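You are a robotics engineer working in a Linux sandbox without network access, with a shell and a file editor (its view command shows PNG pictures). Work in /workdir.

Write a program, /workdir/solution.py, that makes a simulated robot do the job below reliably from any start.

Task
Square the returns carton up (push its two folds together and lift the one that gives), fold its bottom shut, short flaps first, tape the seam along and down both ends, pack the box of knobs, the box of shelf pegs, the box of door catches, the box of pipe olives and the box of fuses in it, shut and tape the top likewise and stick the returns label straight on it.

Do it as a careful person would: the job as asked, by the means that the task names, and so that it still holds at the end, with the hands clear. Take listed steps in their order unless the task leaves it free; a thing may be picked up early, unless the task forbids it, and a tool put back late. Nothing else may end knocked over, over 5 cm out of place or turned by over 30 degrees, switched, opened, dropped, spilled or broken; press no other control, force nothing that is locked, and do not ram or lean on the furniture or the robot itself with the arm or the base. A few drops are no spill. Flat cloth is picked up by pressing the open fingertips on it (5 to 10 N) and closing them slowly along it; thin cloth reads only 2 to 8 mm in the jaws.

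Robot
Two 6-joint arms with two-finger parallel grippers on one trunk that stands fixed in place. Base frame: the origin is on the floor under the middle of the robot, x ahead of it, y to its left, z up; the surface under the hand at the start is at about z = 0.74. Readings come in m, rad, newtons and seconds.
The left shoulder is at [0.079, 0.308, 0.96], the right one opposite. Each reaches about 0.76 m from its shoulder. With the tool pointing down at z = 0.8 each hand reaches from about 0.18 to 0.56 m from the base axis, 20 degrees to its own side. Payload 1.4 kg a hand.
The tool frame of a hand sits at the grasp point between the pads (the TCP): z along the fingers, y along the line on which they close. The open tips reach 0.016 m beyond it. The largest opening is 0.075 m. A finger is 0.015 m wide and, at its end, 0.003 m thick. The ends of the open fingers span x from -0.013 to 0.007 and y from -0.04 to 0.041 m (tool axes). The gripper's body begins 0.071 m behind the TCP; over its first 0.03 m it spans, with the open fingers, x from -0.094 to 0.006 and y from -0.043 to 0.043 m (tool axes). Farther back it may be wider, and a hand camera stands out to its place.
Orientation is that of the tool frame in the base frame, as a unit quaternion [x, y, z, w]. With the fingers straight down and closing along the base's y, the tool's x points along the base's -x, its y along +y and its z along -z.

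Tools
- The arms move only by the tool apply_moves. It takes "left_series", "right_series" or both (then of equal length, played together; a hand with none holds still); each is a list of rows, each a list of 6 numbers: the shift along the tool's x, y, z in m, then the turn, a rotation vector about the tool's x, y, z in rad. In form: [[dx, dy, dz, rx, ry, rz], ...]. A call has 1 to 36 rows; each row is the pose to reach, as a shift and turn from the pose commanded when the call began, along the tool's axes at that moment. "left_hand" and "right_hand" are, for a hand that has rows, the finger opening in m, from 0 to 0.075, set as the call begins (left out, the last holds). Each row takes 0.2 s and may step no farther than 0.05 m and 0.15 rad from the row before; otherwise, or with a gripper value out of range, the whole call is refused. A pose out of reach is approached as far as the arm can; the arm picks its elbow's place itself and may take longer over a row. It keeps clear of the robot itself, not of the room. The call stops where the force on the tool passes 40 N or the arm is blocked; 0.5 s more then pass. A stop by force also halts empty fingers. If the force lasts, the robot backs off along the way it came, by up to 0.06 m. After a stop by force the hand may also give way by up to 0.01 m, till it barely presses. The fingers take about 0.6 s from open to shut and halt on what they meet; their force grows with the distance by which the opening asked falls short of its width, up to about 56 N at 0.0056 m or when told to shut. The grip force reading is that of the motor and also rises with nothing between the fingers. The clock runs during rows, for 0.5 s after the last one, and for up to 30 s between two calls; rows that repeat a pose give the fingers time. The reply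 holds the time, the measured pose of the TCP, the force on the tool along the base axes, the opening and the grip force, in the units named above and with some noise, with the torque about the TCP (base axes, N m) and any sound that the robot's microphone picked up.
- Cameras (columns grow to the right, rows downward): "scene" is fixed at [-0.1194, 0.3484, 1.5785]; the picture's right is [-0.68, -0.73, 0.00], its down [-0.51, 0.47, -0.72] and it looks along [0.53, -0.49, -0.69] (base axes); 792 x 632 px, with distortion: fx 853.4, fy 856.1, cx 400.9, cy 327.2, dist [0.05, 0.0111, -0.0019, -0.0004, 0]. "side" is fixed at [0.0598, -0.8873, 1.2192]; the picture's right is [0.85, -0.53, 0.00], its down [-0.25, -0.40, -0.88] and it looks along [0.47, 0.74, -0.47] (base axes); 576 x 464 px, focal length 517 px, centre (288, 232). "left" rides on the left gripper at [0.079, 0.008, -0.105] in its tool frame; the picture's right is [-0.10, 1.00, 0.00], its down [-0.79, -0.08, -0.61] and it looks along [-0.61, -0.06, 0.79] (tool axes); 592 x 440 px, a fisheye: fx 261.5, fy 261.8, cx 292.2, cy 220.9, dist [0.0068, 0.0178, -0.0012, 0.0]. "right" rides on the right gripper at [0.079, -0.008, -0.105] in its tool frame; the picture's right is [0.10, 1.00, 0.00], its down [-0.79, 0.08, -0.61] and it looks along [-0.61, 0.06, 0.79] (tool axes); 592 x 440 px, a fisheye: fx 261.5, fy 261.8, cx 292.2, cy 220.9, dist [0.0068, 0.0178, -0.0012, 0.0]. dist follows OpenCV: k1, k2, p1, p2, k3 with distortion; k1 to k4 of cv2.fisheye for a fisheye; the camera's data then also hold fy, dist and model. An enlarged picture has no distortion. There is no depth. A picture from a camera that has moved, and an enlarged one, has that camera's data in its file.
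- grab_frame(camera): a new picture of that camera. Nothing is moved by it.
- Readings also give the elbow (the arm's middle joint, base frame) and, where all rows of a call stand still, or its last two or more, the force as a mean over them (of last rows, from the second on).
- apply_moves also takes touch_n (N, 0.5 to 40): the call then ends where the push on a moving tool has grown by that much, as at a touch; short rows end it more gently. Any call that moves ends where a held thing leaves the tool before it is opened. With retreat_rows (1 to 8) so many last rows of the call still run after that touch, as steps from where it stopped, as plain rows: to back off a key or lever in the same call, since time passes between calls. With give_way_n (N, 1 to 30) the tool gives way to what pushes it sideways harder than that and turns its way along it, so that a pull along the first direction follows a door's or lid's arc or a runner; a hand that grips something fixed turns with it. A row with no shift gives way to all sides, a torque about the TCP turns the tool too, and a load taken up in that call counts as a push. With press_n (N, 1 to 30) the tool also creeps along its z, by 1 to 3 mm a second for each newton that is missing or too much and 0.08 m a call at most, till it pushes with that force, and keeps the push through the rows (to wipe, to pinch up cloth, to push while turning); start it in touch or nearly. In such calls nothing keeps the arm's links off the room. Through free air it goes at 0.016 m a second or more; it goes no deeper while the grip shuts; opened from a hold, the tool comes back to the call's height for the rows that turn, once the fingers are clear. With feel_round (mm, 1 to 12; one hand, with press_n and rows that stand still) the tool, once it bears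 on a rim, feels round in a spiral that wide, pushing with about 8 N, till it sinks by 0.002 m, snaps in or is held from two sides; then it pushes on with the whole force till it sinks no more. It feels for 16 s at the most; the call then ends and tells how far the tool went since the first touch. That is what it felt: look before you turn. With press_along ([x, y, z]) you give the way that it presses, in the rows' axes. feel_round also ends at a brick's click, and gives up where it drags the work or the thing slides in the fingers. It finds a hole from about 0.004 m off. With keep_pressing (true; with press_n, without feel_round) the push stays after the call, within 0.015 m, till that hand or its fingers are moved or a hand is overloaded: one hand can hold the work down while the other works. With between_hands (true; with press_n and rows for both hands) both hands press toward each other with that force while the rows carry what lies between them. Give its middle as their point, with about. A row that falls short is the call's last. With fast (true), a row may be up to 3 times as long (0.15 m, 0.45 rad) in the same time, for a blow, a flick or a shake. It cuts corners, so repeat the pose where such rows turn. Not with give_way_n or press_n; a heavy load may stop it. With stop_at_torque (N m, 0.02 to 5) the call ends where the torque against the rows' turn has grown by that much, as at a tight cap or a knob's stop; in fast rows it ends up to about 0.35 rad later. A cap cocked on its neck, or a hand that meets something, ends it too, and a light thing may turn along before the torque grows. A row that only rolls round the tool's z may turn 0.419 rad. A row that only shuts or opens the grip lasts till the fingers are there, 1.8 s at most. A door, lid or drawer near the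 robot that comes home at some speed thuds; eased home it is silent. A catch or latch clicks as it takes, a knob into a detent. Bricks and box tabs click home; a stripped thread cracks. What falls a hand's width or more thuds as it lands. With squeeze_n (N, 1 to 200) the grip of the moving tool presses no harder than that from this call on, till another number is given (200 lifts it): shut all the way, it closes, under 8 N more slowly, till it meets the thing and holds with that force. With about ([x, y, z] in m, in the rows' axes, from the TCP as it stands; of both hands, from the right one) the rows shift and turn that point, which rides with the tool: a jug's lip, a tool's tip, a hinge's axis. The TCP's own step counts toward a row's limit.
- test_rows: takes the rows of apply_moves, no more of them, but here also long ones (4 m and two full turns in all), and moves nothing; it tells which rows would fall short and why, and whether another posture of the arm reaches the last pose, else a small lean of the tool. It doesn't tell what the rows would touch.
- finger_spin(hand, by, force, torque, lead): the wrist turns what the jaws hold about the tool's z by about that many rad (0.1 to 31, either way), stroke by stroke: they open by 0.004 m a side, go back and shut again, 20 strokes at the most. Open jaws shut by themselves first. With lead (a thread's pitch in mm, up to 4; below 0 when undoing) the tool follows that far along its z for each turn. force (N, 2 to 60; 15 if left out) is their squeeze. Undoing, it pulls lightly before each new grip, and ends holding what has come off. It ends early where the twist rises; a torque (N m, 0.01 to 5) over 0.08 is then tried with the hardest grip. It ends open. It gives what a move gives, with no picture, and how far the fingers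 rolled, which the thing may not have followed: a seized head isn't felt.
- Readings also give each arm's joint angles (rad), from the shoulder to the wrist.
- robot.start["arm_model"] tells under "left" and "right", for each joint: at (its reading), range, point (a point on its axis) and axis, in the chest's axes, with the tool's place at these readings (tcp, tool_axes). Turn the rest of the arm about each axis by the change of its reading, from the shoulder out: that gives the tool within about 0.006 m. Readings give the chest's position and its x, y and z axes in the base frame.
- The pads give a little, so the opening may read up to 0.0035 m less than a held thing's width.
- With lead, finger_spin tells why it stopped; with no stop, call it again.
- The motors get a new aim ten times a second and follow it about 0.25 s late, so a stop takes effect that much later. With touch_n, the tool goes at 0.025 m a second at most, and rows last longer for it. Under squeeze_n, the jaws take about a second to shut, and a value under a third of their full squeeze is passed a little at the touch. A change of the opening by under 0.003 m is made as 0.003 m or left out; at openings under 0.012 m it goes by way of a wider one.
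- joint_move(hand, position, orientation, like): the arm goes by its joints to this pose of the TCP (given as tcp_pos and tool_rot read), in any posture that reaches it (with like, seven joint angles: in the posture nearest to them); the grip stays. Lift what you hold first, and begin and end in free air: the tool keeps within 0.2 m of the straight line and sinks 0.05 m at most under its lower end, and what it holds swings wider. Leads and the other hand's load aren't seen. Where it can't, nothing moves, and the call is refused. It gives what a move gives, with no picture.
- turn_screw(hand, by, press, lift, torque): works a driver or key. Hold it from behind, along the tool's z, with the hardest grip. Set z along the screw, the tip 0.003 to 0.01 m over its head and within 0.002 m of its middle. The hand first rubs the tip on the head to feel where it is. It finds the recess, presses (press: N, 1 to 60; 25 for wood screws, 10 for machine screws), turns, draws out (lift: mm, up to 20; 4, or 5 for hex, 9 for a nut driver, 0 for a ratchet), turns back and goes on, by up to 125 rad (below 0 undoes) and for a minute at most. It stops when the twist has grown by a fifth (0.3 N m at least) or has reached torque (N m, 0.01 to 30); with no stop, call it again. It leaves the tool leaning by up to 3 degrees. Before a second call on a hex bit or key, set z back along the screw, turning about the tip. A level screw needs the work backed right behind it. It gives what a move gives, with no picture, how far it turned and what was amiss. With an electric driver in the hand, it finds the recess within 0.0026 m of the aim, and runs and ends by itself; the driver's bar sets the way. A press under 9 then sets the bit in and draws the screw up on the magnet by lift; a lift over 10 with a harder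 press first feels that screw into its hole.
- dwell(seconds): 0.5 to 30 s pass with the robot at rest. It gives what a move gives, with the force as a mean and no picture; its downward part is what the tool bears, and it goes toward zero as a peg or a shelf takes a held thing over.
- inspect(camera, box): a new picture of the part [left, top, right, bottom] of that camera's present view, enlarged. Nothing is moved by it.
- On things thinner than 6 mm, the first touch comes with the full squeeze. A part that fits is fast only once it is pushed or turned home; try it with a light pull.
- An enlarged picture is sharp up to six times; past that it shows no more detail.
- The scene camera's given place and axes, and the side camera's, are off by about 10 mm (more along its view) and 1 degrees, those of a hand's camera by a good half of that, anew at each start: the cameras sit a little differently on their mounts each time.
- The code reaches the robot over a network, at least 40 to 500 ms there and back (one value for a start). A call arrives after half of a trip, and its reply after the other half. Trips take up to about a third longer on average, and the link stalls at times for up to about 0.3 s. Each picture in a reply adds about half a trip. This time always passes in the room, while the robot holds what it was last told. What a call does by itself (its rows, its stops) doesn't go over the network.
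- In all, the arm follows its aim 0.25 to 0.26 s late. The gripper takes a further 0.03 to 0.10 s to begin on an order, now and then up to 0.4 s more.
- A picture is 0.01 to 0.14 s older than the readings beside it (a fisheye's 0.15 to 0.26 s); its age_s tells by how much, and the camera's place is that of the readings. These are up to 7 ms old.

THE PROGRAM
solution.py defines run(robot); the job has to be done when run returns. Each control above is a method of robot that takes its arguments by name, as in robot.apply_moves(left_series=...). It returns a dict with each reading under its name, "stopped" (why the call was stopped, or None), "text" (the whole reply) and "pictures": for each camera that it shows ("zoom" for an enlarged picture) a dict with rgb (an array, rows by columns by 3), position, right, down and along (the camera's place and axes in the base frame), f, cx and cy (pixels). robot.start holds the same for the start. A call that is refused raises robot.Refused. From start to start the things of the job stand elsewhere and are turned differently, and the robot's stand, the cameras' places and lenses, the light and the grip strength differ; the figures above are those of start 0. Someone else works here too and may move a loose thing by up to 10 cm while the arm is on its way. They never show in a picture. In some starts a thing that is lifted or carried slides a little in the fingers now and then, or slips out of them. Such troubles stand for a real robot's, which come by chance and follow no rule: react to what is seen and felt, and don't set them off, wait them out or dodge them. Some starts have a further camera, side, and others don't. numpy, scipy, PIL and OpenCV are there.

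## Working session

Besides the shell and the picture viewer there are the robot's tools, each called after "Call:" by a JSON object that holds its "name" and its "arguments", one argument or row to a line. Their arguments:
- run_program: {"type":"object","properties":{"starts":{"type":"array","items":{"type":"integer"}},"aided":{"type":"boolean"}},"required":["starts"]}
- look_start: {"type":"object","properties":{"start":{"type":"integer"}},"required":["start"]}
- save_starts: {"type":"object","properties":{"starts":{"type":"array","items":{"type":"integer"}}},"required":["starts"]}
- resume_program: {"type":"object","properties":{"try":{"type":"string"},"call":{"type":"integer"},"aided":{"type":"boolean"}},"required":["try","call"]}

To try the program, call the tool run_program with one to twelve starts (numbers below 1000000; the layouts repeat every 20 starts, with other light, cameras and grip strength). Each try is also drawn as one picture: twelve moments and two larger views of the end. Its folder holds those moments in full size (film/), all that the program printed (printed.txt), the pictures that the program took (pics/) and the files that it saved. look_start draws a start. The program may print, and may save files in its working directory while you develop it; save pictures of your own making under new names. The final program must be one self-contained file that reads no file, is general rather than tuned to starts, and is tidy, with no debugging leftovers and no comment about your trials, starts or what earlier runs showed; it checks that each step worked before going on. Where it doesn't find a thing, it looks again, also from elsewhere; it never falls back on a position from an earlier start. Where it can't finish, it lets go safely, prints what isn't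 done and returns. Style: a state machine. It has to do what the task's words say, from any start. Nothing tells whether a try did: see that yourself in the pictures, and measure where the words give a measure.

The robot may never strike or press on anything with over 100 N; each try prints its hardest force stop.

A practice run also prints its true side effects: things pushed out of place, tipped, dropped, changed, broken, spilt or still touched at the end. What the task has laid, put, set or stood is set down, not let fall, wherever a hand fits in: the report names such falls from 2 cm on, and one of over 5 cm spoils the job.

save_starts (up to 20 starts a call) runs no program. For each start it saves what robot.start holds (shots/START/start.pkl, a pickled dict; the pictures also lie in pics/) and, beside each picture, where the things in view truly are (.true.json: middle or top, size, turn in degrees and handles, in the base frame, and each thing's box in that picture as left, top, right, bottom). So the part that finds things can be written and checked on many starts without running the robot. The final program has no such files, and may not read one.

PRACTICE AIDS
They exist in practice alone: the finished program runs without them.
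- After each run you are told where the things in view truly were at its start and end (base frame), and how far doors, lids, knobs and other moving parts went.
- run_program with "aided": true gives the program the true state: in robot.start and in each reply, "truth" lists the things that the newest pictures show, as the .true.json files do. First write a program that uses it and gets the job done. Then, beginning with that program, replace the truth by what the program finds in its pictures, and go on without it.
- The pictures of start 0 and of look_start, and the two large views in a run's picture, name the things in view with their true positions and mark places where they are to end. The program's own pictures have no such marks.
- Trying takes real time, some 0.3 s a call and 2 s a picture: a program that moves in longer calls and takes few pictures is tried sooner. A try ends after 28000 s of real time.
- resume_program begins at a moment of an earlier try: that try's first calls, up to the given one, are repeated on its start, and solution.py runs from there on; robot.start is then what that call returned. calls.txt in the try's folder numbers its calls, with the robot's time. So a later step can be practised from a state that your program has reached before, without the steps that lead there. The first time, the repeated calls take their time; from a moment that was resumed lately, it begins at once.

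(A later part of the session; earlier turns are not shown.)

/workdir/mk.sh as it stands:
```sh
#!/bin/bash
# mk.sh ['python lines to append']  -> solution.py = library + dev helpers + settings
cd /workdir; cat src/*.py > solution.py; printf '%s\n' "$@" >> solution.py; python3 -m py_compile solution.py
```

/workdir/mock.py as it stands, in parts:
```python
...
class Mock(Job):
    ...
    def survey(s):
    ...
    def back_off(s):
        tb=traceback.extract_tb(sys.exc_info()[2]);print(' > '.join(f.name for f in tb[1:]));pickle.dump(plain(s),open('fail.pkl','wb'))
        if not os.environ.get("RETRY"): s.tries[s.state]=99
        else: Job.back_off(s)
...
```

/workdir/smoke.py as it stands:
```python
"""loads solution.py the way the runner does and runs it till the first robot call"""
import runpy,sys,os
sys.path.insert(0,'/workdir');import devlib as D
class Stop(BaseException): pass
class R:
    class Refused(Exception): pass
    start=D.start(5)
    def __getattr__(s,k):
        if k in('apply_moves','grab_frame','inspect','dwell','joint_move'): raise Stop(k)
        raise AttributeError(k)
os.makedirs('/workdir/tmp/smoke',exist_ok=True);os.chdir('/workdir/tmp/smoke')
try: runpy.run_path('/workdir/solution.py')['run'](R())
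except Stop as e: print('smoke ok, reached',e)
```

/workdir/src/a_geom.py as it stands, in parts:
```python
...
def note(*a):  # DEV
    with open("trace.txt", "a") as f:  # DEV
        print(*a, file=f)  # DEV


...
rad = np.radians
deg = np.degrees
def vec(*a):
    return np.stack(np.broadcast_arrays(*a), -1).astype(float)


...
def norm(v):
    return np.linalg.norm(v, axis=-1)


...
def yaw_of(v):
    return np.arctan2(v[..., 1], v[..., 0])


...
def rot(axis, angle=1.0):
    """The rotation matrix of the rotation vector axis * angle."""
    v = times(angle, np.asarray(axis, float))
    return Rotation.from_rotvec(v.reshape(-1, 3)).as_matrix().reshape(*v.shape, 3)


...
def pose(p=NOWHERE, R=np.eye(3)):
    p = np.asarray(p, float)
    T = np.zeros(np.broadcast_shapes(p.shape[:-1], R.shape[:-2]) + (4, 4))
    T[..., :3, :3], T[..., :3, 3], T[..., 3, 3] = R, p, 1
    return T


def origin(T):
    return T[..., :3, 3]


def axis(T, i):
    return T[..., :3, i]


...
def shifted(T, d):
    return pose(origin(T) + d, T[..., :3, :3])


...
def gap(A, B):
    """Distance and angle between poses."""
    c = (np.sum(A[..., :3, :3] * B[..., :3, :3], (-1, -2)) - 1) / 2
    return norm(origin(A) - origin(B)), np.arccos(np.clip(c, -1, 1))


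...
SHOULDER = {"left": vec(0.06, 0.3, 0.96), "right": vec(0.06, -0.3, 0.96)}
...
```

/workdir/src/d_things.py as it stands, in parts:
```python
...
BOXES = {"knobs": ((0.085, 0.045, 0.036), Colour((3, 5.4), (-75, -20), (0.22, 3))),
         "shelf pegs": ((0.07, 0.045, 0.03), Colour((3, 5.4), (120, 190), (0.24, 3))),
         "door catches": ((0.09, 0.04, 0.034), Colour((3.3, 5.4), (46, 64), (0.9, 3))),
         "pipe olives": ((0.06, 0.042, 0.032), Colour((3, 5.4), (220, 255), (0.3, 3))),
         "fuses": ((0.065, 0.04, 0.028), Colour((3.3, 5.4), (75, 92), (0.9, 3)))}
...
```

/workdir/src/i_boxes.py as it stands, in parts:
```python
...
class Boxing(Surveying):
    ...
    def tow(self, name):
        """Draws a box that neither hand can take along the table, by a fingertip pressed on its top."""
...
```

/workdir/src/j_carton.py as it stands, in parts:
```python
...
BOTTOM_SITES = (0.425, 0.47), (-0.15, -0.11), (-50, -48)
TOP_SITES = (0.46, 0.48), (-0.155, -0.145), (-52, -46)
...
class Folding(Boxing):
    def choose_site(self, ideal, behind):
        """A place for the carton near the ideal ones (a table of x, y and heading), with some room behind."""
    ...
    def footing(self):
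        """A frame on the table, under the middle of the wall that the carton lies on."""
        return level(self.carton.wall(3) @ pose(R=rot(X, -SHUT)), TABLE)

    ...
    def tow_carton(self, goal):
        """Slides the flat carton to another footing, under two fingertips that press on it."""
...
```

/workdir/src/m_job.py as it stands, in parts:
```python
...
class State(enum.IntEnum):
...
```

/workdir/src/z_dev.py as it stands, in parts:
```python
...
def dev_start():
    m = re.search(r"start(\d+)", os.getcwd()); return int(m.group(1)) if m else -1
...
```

```bash
cd /workdir; sed -n 1,330p src/j_carton.py
```

```text
# ----------------------------------------------------------------------------
# Making up the carton: squaring it, standing it on end, folding its flaps and turning it over.
# ----------------------------------------------------------------------------
BOTTOM_SITES = (0.425, 0.47), (-0.15, -0.11), (-50, -48)
TOP_SITES = (0.46, 0.48), (-0.155, -0.145), (-52, -46)
FLAT_SITES = (0.39, 0.48), (-0.26, -0.15), rad([-96, -78])
FOLD_PUSH, HARD_PUSH, CLASP = 13, 27, 8.5
SHIFT_AT = 66
END = LENGTH / 2 + BOARD


def open_carton(site):
    """The carton with its bottom shut, at a place on the table."""
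    return Carton(site).folded(range(4), SHUT).upended().placed(site).grounded()


def hull(T):
    """One block round a carton with its flaps straight."""
    return block(T, LENGTH + 0.03, WIDTH + 0.01, 2 * (HINGE[1] + FLAP))


def fold_fingers(carton, angle, shift, left_lean, left_out, right_out, place, force=0.0, steep=None, off=0.0):
    """Both closed hands at the folds of a lying carton whose corners stand at some angles (degrees).
    Gives for each hand its poses and its push."""
    u = heading(yaw_of(axis(carton.T, 0)))
    v = np.cross(Z, u)
    foot = origin(carton.wall(3)) * (1, 1, 0) + (TABLE + BOARD) * Z + times(shift, u) + times(place, v)
    left_fold = foot - LENGTH / 2 * u
    right_fold = foot + LENGTH / 2 * u + WIDTH * (times(np.cos(rad(angle)), u) + times(np.sin(rad(angle)), Z))

    def leaning(lean, out):
        return axes(times(np.sin(rad(lean)), u) + times(out, v) - times(np.cos(rad(lean)), Z), x=-v)

    R = leaning(np.interp(angle, (2, 20, 45, 90, 120), (0, 7, 15, 32, 38)), right_out)
    deep = np.interp(angle, (2, 14, 45, 100), (0.007, 0.012, 0.02, 0.028))
    right = tip_at(right_fold - times(0.003 + 0.2 * deep + off, R[..., 1]) + times(deep, R[..., 2]), R)
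    R = leaning(left_lean + (45 - left_lean) * np.interp(angle, (SHIFT_AT - 6, 100), (0, 1)), left_out)
    left = tip_at(left_fold - times(0.004 + off, u) + times(np.interp(angle, (45, 75), (0, 0.016)), Z), R)
    down = rad(np.interp(angle, (0, 60, 105), (0, 24.6, 69)) if steep is None else steep)
    push = times(force, -times(np.cos(down), u) - times(np.sin(down), Z))
    stay = (times(np.minimum(-dot(push, u) * np.interp(angle, (20, 45), (0.8, 1)), 17), u)
            - times(np.interp(angle, (24, 60), (14, 0)) * np.minimum(np.divide(force, 8), 1), Z))
    return {"left": (left, stay), "right": (right, push)}


def flap_pinch(slant, face, place, back=0.0):
    """The tool on a flap's edge, in the flap's frame: slanted in its plane, at a place along it."""
    z = vec(np.sin(slant), 0, -np.cos(slant))
    return pose(vec(place, 0, FLAP - 0.012) - times(back, z), axes(z, y=times(face, Y)))


def flap_pinches(side, slants):
    half = (WIDTH, LENGTH)[side % 2] / 2 - 0.02
    slant, face, share = choices(rad(slants), (1, -1), (0, -0.5, 0.5, 1))
    place = np.where(share == 1, -np.sign(slant), share) * half
    return flap_pinch(slant, face, place), (0.002 * np.abs(slant) + 0.03 * np.abs(place))[:, 0]


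def apart(carton, side):
    """A carton's blocks but for one upper flap, and that flap."""
    blocks = carton.blocks()
    flap = blocks.pop(3 * side + 1)
    return blocks, [flap]


def flap_tips(carton, side, angles):
    """Where a fingertip bears on the outside of a flap."""
    return at(carton.flap(side, rad(angles)), (0, -0.004, 0.066))


def wall_finger(hand, R, half, lines, force=0.0, off=0.0):
    """A closed hand on its side of a carton that reaches some way along some lines: its poses and its push."""
    out = -SIDE[hand] * axis(lines, 0)
    return tip_at(origin(lines) + out * (half - 0.001 + off), R), force * (0.06 * Z - out)


class Folding(Boxing):
    def choose_site(self, ideal, behind):
        """A place for the carton near the ideal ones (a table of x, y and heading), with some room behind."""
        (front, _), _ = self.table
        xs, ys, yaws = ideal
        x, y, yaw = choices(xs[0] + np.arange(-0.03, 0.1, 0.005), ys[0] + np.arange(-0.07, 0.07, 0.005), np.arange(-66, -40, 2))
        sites = lying(x, y, TABLE, rad(yaw))
        foot = at(sites, vec(*choices((-1, 1), (-1, 1)), 0)[:, 0] * (LENGTH / 2, WIDTH / 2, 0))
        swing = at(sites, ground((-0.13, 0.13), (-0.1, behind), 0.05, 0.02).reshape(-1, 3))
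        fixed = off_blocks(swing, self.blocks((*FIXTURES, "carton", *BOXES))).min(1)
        cost = (np.abs(x - xs[0]) + 0.7 * np.abs(y - np.interp(x, xs, ys)) + 0.002 * np.abs(yaw - np.interp(x, xs, yaws)))[:, 0]
        cost += 5 * np.maximum(front - 0.03 - foot[..., 0].min(1), 0) + 5 * np.maximum(0.015 - fixed, 0)
        site = sites[np.argmin(cost), 0]
        note("site", origin(site).round(3), deg(yaw_of(axis(site, 0))).round(), cost.min().round(3))  # DEV
        return site

    def footing(self):
        """A frame on the table, under the middle of the wall that the carton lies on."""
        return level(self.carton.wall(3) @ pose(R=rot(X, -SHUT)), TABLE)

    def keep_out(self):
        """Where no box may lie while the carton is squared, stood up and turned over."""
        wall = self.footing()
        way = between(wall @ pose((0.03, 0.03, 0)), self.bottom_site, np.linspace(0.3, 1, 4))
        return [block(wall @ pose((-LENGTH / 2 - 0.02, 0, 0)), 0.05, 0.07, 0.2), *(block(T, 0.26, 0.19, 0.2) for T in way),
                block(wall @ pose((LENGTH / 2 + WIDTH + 0.03, -0.05, 0)), 0.1, 0.25, 0.2),
                block(self.bottom_site @ pose((0, 0.02, 0)), 0.28, 0.25, 0.2), block(self.top_site, 0.29, 0.23, 0.2),
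                block(self.bottom_site @ pose((0.15, 0, 0)), 0.2, 0.2, 0.2)]

    def plan_squaring(self):
        """How well the arms can square the carton, how far it is shifted meanwhile, how far off the folds
        the fingers come down, how they lean and where they bear."""
        carton, others = self.carton, self.blocks((*FIXTURES, "carton"))
        u = axis(carton.T, 0)
        shifts = np.arange(0, 0.13, 0.02)
        bent = Carton(carton.T, rad(140))
        bent = bent.placed(shifted(bent.T, origin(carton.wall(3)) - origin(bent.wall(3))))
        P = np.concatenate([at(T, vec(*choices(*[np.linspace(-1, 1, 9)] * 2), 0)[:, 0, [0, 2, 1]] * half)
                            for T, half in bent.blocks()[6:9]])
        room = off_blocks(P + times(shifts, u)[:, None], others).min(1)
        shift = shifts[np.argmax(np.minimum(room, 0.02) - 0.01 * np.abs(shifts - 0.02))]
        left_lean, left_out, right_out, place, off = choices((15, 23, 31, 39), (0.1, 0.3, 0.5, 0.7), (0.1, 0.25, 0.4, 0.55, 0.7),
                                                             (0, -0.025, 0.025), (0.014, 0.007))
        angle = np.array([2, 21, 45, SHIFT_AT, SHIFT_AT, 85, 105, 105, 137])
        moved = shift * vec(0, 0, 0, 0, 1, 1, 1, 1, 1) - vec(0, 0, 0, 0.008, 0.01, 0.02, 0.03, 0, 0)
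        fingers = fold_fingers(carton, angle, moved, left_lean, left_out, right_out, place,
                               vec(FOLD_PUSH, HARD_PUSH - 2, 7, 5.5, 5.5, 5.5, 5.5, 5.5, 6))
        before = fold_fingers(carton, angle[:1], 0, left_lean, left_out, right_out, place, off=off)
        scores = []
        for hand, (poses, push) in fingers.items():
            count = len(angle) - (hand == "left")
            poses, push = chained(raised(before[hand][0], 0.04), poses[:, :count]), np.insert(push[:count], 0, 0, 0)
            scores.append(self.rate(hand, poses, but=("table", "carton"), gripped=self.room["table"],
                                    wrench=np.hstack([push, 0 * push])))
        cost = 0.0004 * (left_lean - 15) + 0.004 * (left_out + right_out) + 0.08 * np.abs(place) - 0.3 * off
        cost += 0.008 * (np.maximum(left_out, right_out) > 0.6)
        score = np.minimum(np.min(scores, 0), 0.012) - cost[:, 0] + self.whim(len(cost))
        k = int(np.argmax(score))
        note("  squaring", score[k].round(4), shift, off[k], left_lean[k], left_out[k], right_out[k], place[k], scores[0][k].round(3), scores[1][k].round(3))  # DEV
        return score[k], shift, off[k, 0], [v[k, 0] for v in (left_lean, left_out, right_out, place)]

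    def better_footing(self):
        """Where to take a flat carton that lies badly for the arms, or None."""
        here, fixed = self.footing(), self.blocks((*FIXTURES, "carton", *BOXES))
        if origin(here)[0] > 0.355 and self.plan_squaring()[0] > 0.002:
            return None
        steps = np.hstack(choices(*[np.linspace(-0.12, 0.12, 13)] * 2, rad(np.arange(-30, 31, 6))))
        there, weights = steps + (*origin(here)[:2], yaw_of(axis(here, 0))), (1, 1, 0.25)
        places, outline = lying(there[:, 0], there[:, 1], TABLE, there[:, 2]), at(inv(here), spread(self.carton.blocks()))
        now, midway, room = (off_blocks(at(T[:, None], outline), fixed).min(1) for T in (here[None], between(here, places, 0.5), places))
        cost = (np.abs(there - np.clip(there, *np.transpose(FLAT_SITES))) + 0.3 * np.abs(steps)) @ weights
        free = (np.minimum(midway, room) > min(now[0] - 0.002, 0.015)) & (there[:, 0] > min(self.table[0][0] + 0.1, origin(here)[0] - 0.001))
        k = int(np.argmin(np.where(free, cost, 1)))
        return places[k] if np.abs(steps[k]) @ weights > 0.015 else None

    def tow_carton(self, goal):
        """Slides the flat carton to another footing, under two fingertips that press on it."""
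        def tips(hand):
            return tip_at(at(between(self.footing(), goal, np.linspace(0, 1, 6)), (spots[hand][0], 0, 0.011)), spots[hand][1])

        start, spots, other = self.footing(), {}, None
        way = between(start, goal, np.linspace(0, 1, 4))
        self.make_room([(T @ inv(start) @ B, half + 0.008) for T in way[1:] for B, half in self.carton.blocks()], open_carton(self.top_site))
        for hand, places in (("left", (-0.08, -0.04)), ("right", (0.12, 0.17, 0.22))):
            place, turn, lean, roll = choices(places, rad([-20, 0, 20]), rad(np.arange(15, 66, 10)), rad([0, 90, -90]))
            points = at(way, vec(place, 0, 0.011))
            R = aimed(yaw_of(points[:, :1] - SHOULDER[hand]) + turn, lean, roll)
            poses = tip_at(points, R)
            room = self.rate(hand, chained(poses, raised(poses[:, [0, -1]], 0.05)), but=["carton"], other=other)
            k = best(np.where(room > 0.002, 0.1 + np.minimum(room, 0.008) - 0.003 * lean[:, 0] + 0.02 * np.abs(place[:, 0]), -1), "tow the carton")
            spots[hand], other = (place[k, 0], R[k, 0]), self.swept(hand, poses[k])
        note("  tow carton", origin(start).round(3), deg(yaw_of(axis(start, 0))).round(), origin(goal).round(3), deg(yaw_of(axis(goal, 0))).round(), [(p, R[:, 2].round(2), R[:, 0].round(2)) for p, R in spots.values()])  # DEV
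        self.travel({hand: raised(tips(hand)[0], 0.05) for hand in HANDS}, dict.fromkeys(HANDS, 0))
        self.confirm_carton()
        ways = {hand: tips(hand) for hand in HANDS}
        self.move({hand: raised(poses[0], vec(0.012, -0.005)) for hand, poses in ways.items()}, speed=0.05)
        self.move({hand: Path(poses[0], -4 * Z) for hand, poses in ways.items()}, speed=0.04, hold=1)
        self.move({hand: Path(poses[1:], 1.5 * unit(origin(poses[-1]) - origin(poses[0]) + 1e-6) - 4 * Z) for hand, poses in ways.items()},
                  speed=0.04, hold=1)
        self.move({hand: raised(arm.now, vec(0, 0.05)) for hand, arm in self.arms.items()})
        self.eyes.expect(self.carton.placed(goal @ inv(self.footing()) @ self.carton.T), carton_doubt(0.015, 0.08))
        self.stand_back()
        self.watch(sure=0.8)
        if gap(start, self.footing())[0] + 0.25 * gap(start, self.footing())[1] < 0.01:
            raise Trouble("the carton hasn't come along")

    def open_out(self):
        """Pushes the flat carton's folds together, lifts the right one, and bends the corners well past square.
        Half open, the carton is shifted to where it has room for that."""
        score, shift, off, style = self.plan_squaring()
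        best(np.array([score + 0.008]), "square the carton")

        def fingers(angle, force=0.0, moved=0.0, hands=HANDS, **more):
            found = fold_fingers(carton, np.atleast_1d(angle).astype(float), moved, *style, force, **more)
            return {hand: Path(*found[hand]) for hand in hands}

        def follow(angles, moved=0.0):
            force = np.minimum(FOLD_PUSH, 5 / np.sin(rad(np.minimum(angles, 65))))
            self.move(fingers(angles, force, moved), speed=0.05, turn=0.4)
            for hand in HANDS:
                if norm(self.off_course(hand)) > 0.07:
                    raise Trouble(f"the {hand} finger has lost its fold")

        def span():
            return norm(at(self.arms["left"].now, TIP) - at(self.arms["right"].now, TIP))

        carton = self.carton
        start = max(deg(carton.corner), 2)
        self.travel({hand: raised(path.poses[0], 0.05) for hand, path in fingers(start, off=off).items()}, dict.fromkeys(HANDS, 0))
        self.confirm_carton()
        carton = self.carton
        self.move({hand: raised(path.poses, vec(0.03, 0.005)) for hand, path in fingers(start, off=off).items()})
        self.settle(*HANDS)
        if max(self.off_course(hand)[2] for hand in HANDS) > 0.012:
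            raise Trouble("a finger doesn't get down beside its fold")
        self.move({hand: raised(path.poses, -0.002) for hand, path in fingers(start, off=0.7 * off).items()}, speed=0.05)
        self.move(fingers(start, 3), speed=0.05)
        flat = span()
        for most in (HARD_PUSH, HARD_PUSH + 3, HARD_PUSH + 6) if start < 10 else ():
            follow(np.linspace(2, 12, 5))
            self.move(fingers(vec(15, 18, 21, 24, 27), vec(18, most - 4, most, most - 5, 12)), speed=0.15, brief=True)
            follow(np.linspace(30, 42, 5))
            note("  span", round(flat, 4), round(span(), 4))  # DEV
            if span() < flat - 0.008:
                break
        else:
            if start < 10:
                raise Trouble("neither fold gives")
        u = axis(carton.T, 0)
        self.eyes.expect(self.lying_tube(shifted(carton.wall(3), shift * u), rad(85)), carton_doubt(0.012, 0.06, 0.08))
        first, pause = 45 if start < 10 else start, max(start, SHIFT_AT)
        follow(np.hstack([np.linspace(first, pause, 8), np.linspace(pause, 105, 14)]), shift * np.repeat((0, 1), (8, 14)))
        lag = (self.off_course("right") - self.off_course("left")) @ u
        note("  lag", round(lag, 4))  # DEV
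        if lag > 0.05:
            self.move(fingers(105, 5.5, shift + min(lag - 0.03, 0.035), ["left"]), speed=0.05)
        left = self.arms["left"].now
        self.move({"left": chained(shifted(left, 0.02 * (Z - u)), shifted(left, 0.14 * Z - 0.1 * u))})
        most = 137 + 2 * min(self.tries[self.state], 3)
        self.move(fingers(np.arange(105, most + 1, 2), 6, shift, ["right"], steep=75), speed=0.05, hold=10)
        angles = np.arange(most, 84, -4)
        self.move(fingers(angles, np.interp(angles, (90, most), (0, 6)), shift, ["right"], steep=75), speed=0.06)
        self.move({"right": shifted(self.arms["right"].goal, 0.05 * Z + 0.03 * u)})

    def lying_tube(self, wall, corner):
        tube = Carton(self.carton.T, corner)
        return tube.placed(shifted(tube.T, origin(wall) - origin(tube.wall(3))))

    def shapes(self):
        carton = self.carton
        bends = (2, 16, 32, 50, 68, 85, 102) if self.state <= State.STAND and not self.on_end() else ()
        rolls = (0, 1) if State.STAND <= self.state < State.BOTTOM_TAPE else ()
        rolls = (0, 1, 2, -1, 0.8, -0.8) if self.state is State.TURN else rolls
        return [carton, *(self.lying_tube(carton.wall(3), rad(bend)) for bend in bends),
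                *(carton.placed(level(carton.T, TABLE) @ pose(R=rot(X, k * SHUT))).grounded() for k in rolls)]

    def square(self):
        goal = self.better_footing() if self.carton.corner < rad(10) and self.tries[self.state] % 4 < 2 else None
        if goal is not None:
            self.tow_carton(goal)
            return State.CLEAR
        if self.carton.corner < rad(78):
            self.open_out()
            self.stand_back()
            self.watch(sure=0.8)
        if self.carton.corner < rad(78):
            raise Trouble("the carton isn't square")

    def tipping(self, tilt, low, high):
        """The lying tube's poses as it is tipped onto its far end by some angles (degrees) and carried to the site."""
        edge = vec(0, -WIDTH / 2 - BOARD, -HINGE[1] - FLAP)
        start = lying(*at(self.carton.T, edge)[:2], TABLE, yaw_of(axis(self.carton.T, 0)))
        s = np.clip((tilt - low) / (high - low), 0, 1)
        foot = raised(between(start, self.site @ pose(edge * Y), s), np.interp(s, (0, 0.2, 0.8, 1), (0, 0.015, 0.015, 0)))
        return foot @ pose(R=rot(X, rad(90 - tilt))) @ pose(-edge)

    def standing(self, grip, tilt, low, high):
        """The tool's poses on the uppermost flap as the tube is tipped. It turns only from low to high."""
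        flap = inv(self.carton.T) @ self.carton.flap(1, self.carton.flaps[1, 1])
        turned, placed = (self.tipping(t, low, high) @ flap @ grip for t in (np.clip(tilt, low, high), tilt))
        return pose(origin(placed), turned[..., :3, :3])

    def plan_standing(self):
        grips, cost = flap_pinches(1, np.arange(-60, 61, 10))
        plans = []
        for hand, low, high in [(hand, low, high) for hand in HANDS for low in (15, 28, 38) for high in (70, 80)]:
            room = 1
            for tilt in (0, low, (low + high) / 2, high, 90):
                poses = self.standing(grips, np.array([tilt], float), low, high)
                solid, flap = apart(self.carton.placed(self.tipping(tilt, low, high)), 1)
                poses = chained(backed(poses, 0.04), poses) if tilt in (0, 90) else poses
                room = np.minimum(room, self.rate(hand, poses, 0.04, ["carton"], solid, gripped=flap))
            score = np.minimum(room, 0.015) - 1.5 * cost + 0.0001 * (high - low) - 0.005 * (low > 30) + self.whim(len(cost))
            plans.append((score.max(), hand, grips[np.argmax(score), 0], low, high))
        return plans[best(np.array([plan[0] for plan in plans]) + 0.006, "stand the carton up")][1:]

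    def stand(self):
        """Stands the tube on its top flaps, by its uppermost bottom flap. That is pinched for the middle part
        of the way; before and after, it lies loosely between the fingers."""
        hand, grip, low, high = self.plan_standing()
        note("  stand", hand, low, high, origin(grip).round(3), axis(grip, 2).round(2))  # DEV

        def poses(*tilts):
            return self.standing(grip, np.hstack(tilts).astype(float), low, high)

        tilts = np.linspace(0, 90, 7)
        self.approach(hand, chained(backed(poses(0), 0.045), poses(tilts)), 0.06,
                      sweep=[hull(T) for T in self.tipping(tilts, low, high)])
        self.confirm_carton()
        self.move({hand: chained(backed(poses(0), 0.03), poses(0))}, speed=0.08)
        self.move({hand: poses(3)}, speed=0.03, grip={hand: 0.022 if low < 30 else 0.03})
        self.move({hand: poses(np.linspace(3, low, 6))}, speed=0.06, grip={hand: 0}, squeeze_n=10)
        self.pinch(hand)
        self.arms[hand].take(CARTON_WEIGHT, at(inv(poses(low)[0]), origin(self.tipping(low, low, high))))
        self.move({hand: poses(np.linspace(low, high, 11)[1:-1])}, turn=0.5)
        self.arms[hand].let_go()
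        self.move({hand: poses(high)}, speed=0.04)
        self.move({hand: poses(np.linspace(high, 90, 6))}, speed=0.06, grip={hand: 0.024})
        self.move({hand: backed(poses(90), 0.045)}, speed=0.06, grip={hand: 0.06})
        upright = Carton(self.tipping(90, low, high), self.carton.corner)
        self.eyes.expect(upright, carton_doubt(0.012, 0.08, 0.06, dict.fromkeys(LONG, 0.1)))
        self.stand_back()
        self.watch()
        if not self.on_end():
            raise Trouble("the carton hasn't stayed on end")

    def on_end(self):
        return axis(self.carton.T, 2)[2] > 0.9

    def pinch(self, hand):
        self.grip({hand: 0}, squeeze_n=40)
        if not 0.0009 < self.arms[hand].width < 0.008:
```

```bash
cd /workdir; cat > tmp/e_tow2.py <<'EOF'
def EXPERIMENT(self):
    self.survey()
    self.bottom_site, self.top_site = self.choose_site(BOTTOM_SITES, 0.16), self.choose_site(TOP_SITES, 0.1)
    v = dev_start() // 20 % 3
    if v == 0:
        far = sorted(BOXES, key=lambda n: -min(norm(origin(self.things[n].T) - s) for s in SHOULDER.values()))
        for n in far[:3]:
            try:
                before = self.things[n].T
                self.tow(n)
                note("MOVED", n, (origin(self.things[n].T) - origin(before)).round(3), deg(gap(before, self.things[n].T)[1]).round())
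            except Trouble as t: note("!!!", t); self.back_off()
    else:
        self.state = State.SQUARE
        for d, a in ([((0.04, -0.04), 8), ((-0.05, 0.0), -14)] if v == 1 else [((-0.05, -0.02), -10), ((0.05, 0.02), 12)]):
            try:
                here = self.footing()
                goal = shifted(here @ pose(R=rot(Z, rad(a))), vec(*d, 0))
                self.tow_carton(goal)
                note("MOVED carton wanted", d, a, "got", (origin(self.footing()) - origin(here)).round(3), deg(yaw_of(axis(self.footing(), 0)) - yaw_of(axis(here, 0))).round())
            except Trouble as t: note("!!!", t); self.back_off()
EOF
./mk.sh "$(cat tmp/e_tow2.py)"; ./py smoke.py 2>&1 | tail -3; export OMP_NUM_THREADS=1 OPENBLAS_NUM_THREADS=1; (SEED=1 STOP=STAND python3 mock.py $(seq 0 9) > tmp/s_a.txt 2>&1 & SEED=1 STOP=STAND python3 mock.py $(seq 10 19) > tmp/s_b.txt 2>&1; wait); for i in $(seq 0 19); do echo -n "$i: "; grep -h "squaring\|tow\|^site" tmp/mock/$i/trace.txt | grep -v "^site" | head -3 | cut -c1-150 | tr '\n' '|' | cut -c1-200; echo; done | grep .
```

```text
smoke ok, reached grab_frame
0:   squaring 0.0154 0.02 [0.014] [15] [0.1] [0.1] [0.] 0.036 0.033|  squaring 0.0154 0.02 [0.014] [15] [0.1] [0.1] [0.] 0.036 0.033|
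1:   squaring 0.0056 0.02 [0.014] [31] [0.5] [0.55] [0.] 0.017 0.012|  squaring 0.0056 0.02 [0.014] [31] [0.5] [0.55] [0.] 0.017 0.012|
2:   squaring -0.0023 0.02 [0.007] [15] [0.1] [0.4] [0.] 0.035 -0.002|  plan tow the carton: 0.1088 (82 of 108)|  plan tow the carton: 0.1116 (140 of 162)|
3:   squaring 0.0154 0.02 [0.014] [15] [0.1] [0.1] [0.] 0.016 0.022|  squaring 0.0154 0.02 [0.014] [15] [0.1] [0.1] [0.] 0.016 0.022|
4:   squaring 0.0154 0.02 [0.014] [15] [0.1] [0.1] [0.] 0.017 0.031|  squaring 0.0154 0.02 [0.014] [15] [0.1] [0.1] [0.] 0.017 0.031|
5:   squaring 0.0138 0.02 [0.014] [15] [0.5] [0.1] [0.] 0.016 0.023|  squaring 0.0138 0.02 [0.014] [15] [0.5] [0.1] [0.] 0.016 0.023|
6:   squaring 0.0136 0.02 [0.014] [15] [0.1] [0.55] [0.] 0.048 0.018|  squaring 0.0136 0.02 [0.014] [15] [0.1] [0.55] [0.] 0.048 0.018|
7:   squaring 0.0148 0.02 [0.014] [15] [0.1] [0.25] [0.] 0.02 0.021|  squaring 0.0148 0.02 [0.014] [15] [0.1] [0.25] [0.] 0.02 0.021|
8:   squaring 0.0132 0.1 [0.014] [15] [0.5] [0.25] [0.] 0.014 0.025|  squaring 0.0132 0.1 [0.014] [15] [0.5] [0.25] [0.] 0.014 0.025|
9:   squaring 0.0154 0.04 [0.014] [15] [0.1] [0.1] [0.] 0.029 0.018|  squaring 0.0154 0.04 [0.014] [15] [0.1] [0.1] [0.] 0.029 0.018|
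10:   squaring 0.0138 0.02 [0.014] [15] [0.5] [0.1] [0.] 0.016 0.021|  squaring 0.0138 0.02 [0.014] [15] [0.5] [0.1] [0.] 0.016 0.021|
11:   squaring 0.0154 0.04 [0.014] [15] [0.1] [0.1] [0.] 0.033 0.029|  squaring 0.0154 0.04 [0.014] [15] [0.1] [0.1] [0.] 0.033 0.029|
12:   squaring 0.0138 0.02 [0.014] [15] [0.5] [0.1] [0.] 0.015 0.019|  squaring 0.0138 0.02 [0.014] [15] [0.5] [0.1] [0.] 0.015 0.019|
13:   squaring 0.0134 0.02 [0.014] [15] [0.1] [0.1] [0.025] 0.017 0.035|  squaring 0.0134 0.02 [0.014] [15] [0.1] [0.1] [0.025] 0.017 0.035|
14:   squaring 0.0126 0.02 [0.014] [15] [0.5] [0.4] [0.] 0.012 0.031|  squaring 0.0126 0.02 [0.014] [15] [0.5] [0.4] [0.] 0.012 0.031|
15:   squaring 0.0154 0.02 [0.014] [15] [0.1] [0.1] [0.] 0.048 0.032|  squaring 0.0154 0.02 [0.014] [15] [0.1] [0.1] [0.] 0.048 0.032|
16:   squaring 0.0112 0.02 [0.014] [15] [0.5] [0.25] [-0.025] 0.019 0.016|  squaring 0.0112 0.02 [0.014] [15] [0.5] [0.25] [-0.025] 0.019 0.016|
17:   squaring 0.0132 0.08 [0.014] [15] [0.5] [0.25] [0.] 0.033 0.024|  squaring 0.0132 0.08 [0.014] [15] [0.5] [0.25] [0.] 0.033 0.024|
18:   squaring 0.0132 0.06 [0.014] [15] [0.5] [0.25] [0.] 0.024 0.022|  squaring 0.0132 0.06 [0.014] [15] [0.5] [0.25] [0.] 0.024 0.022|
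19:   squaring 0.0126 0.02 [0.014] [15] [0.5] [0.4] [0.] 0.02 0.023|  squaring 0.0126 0.02 [0.014] [15] [0.5] [0.4] [0.] 0.02 0.023|
```

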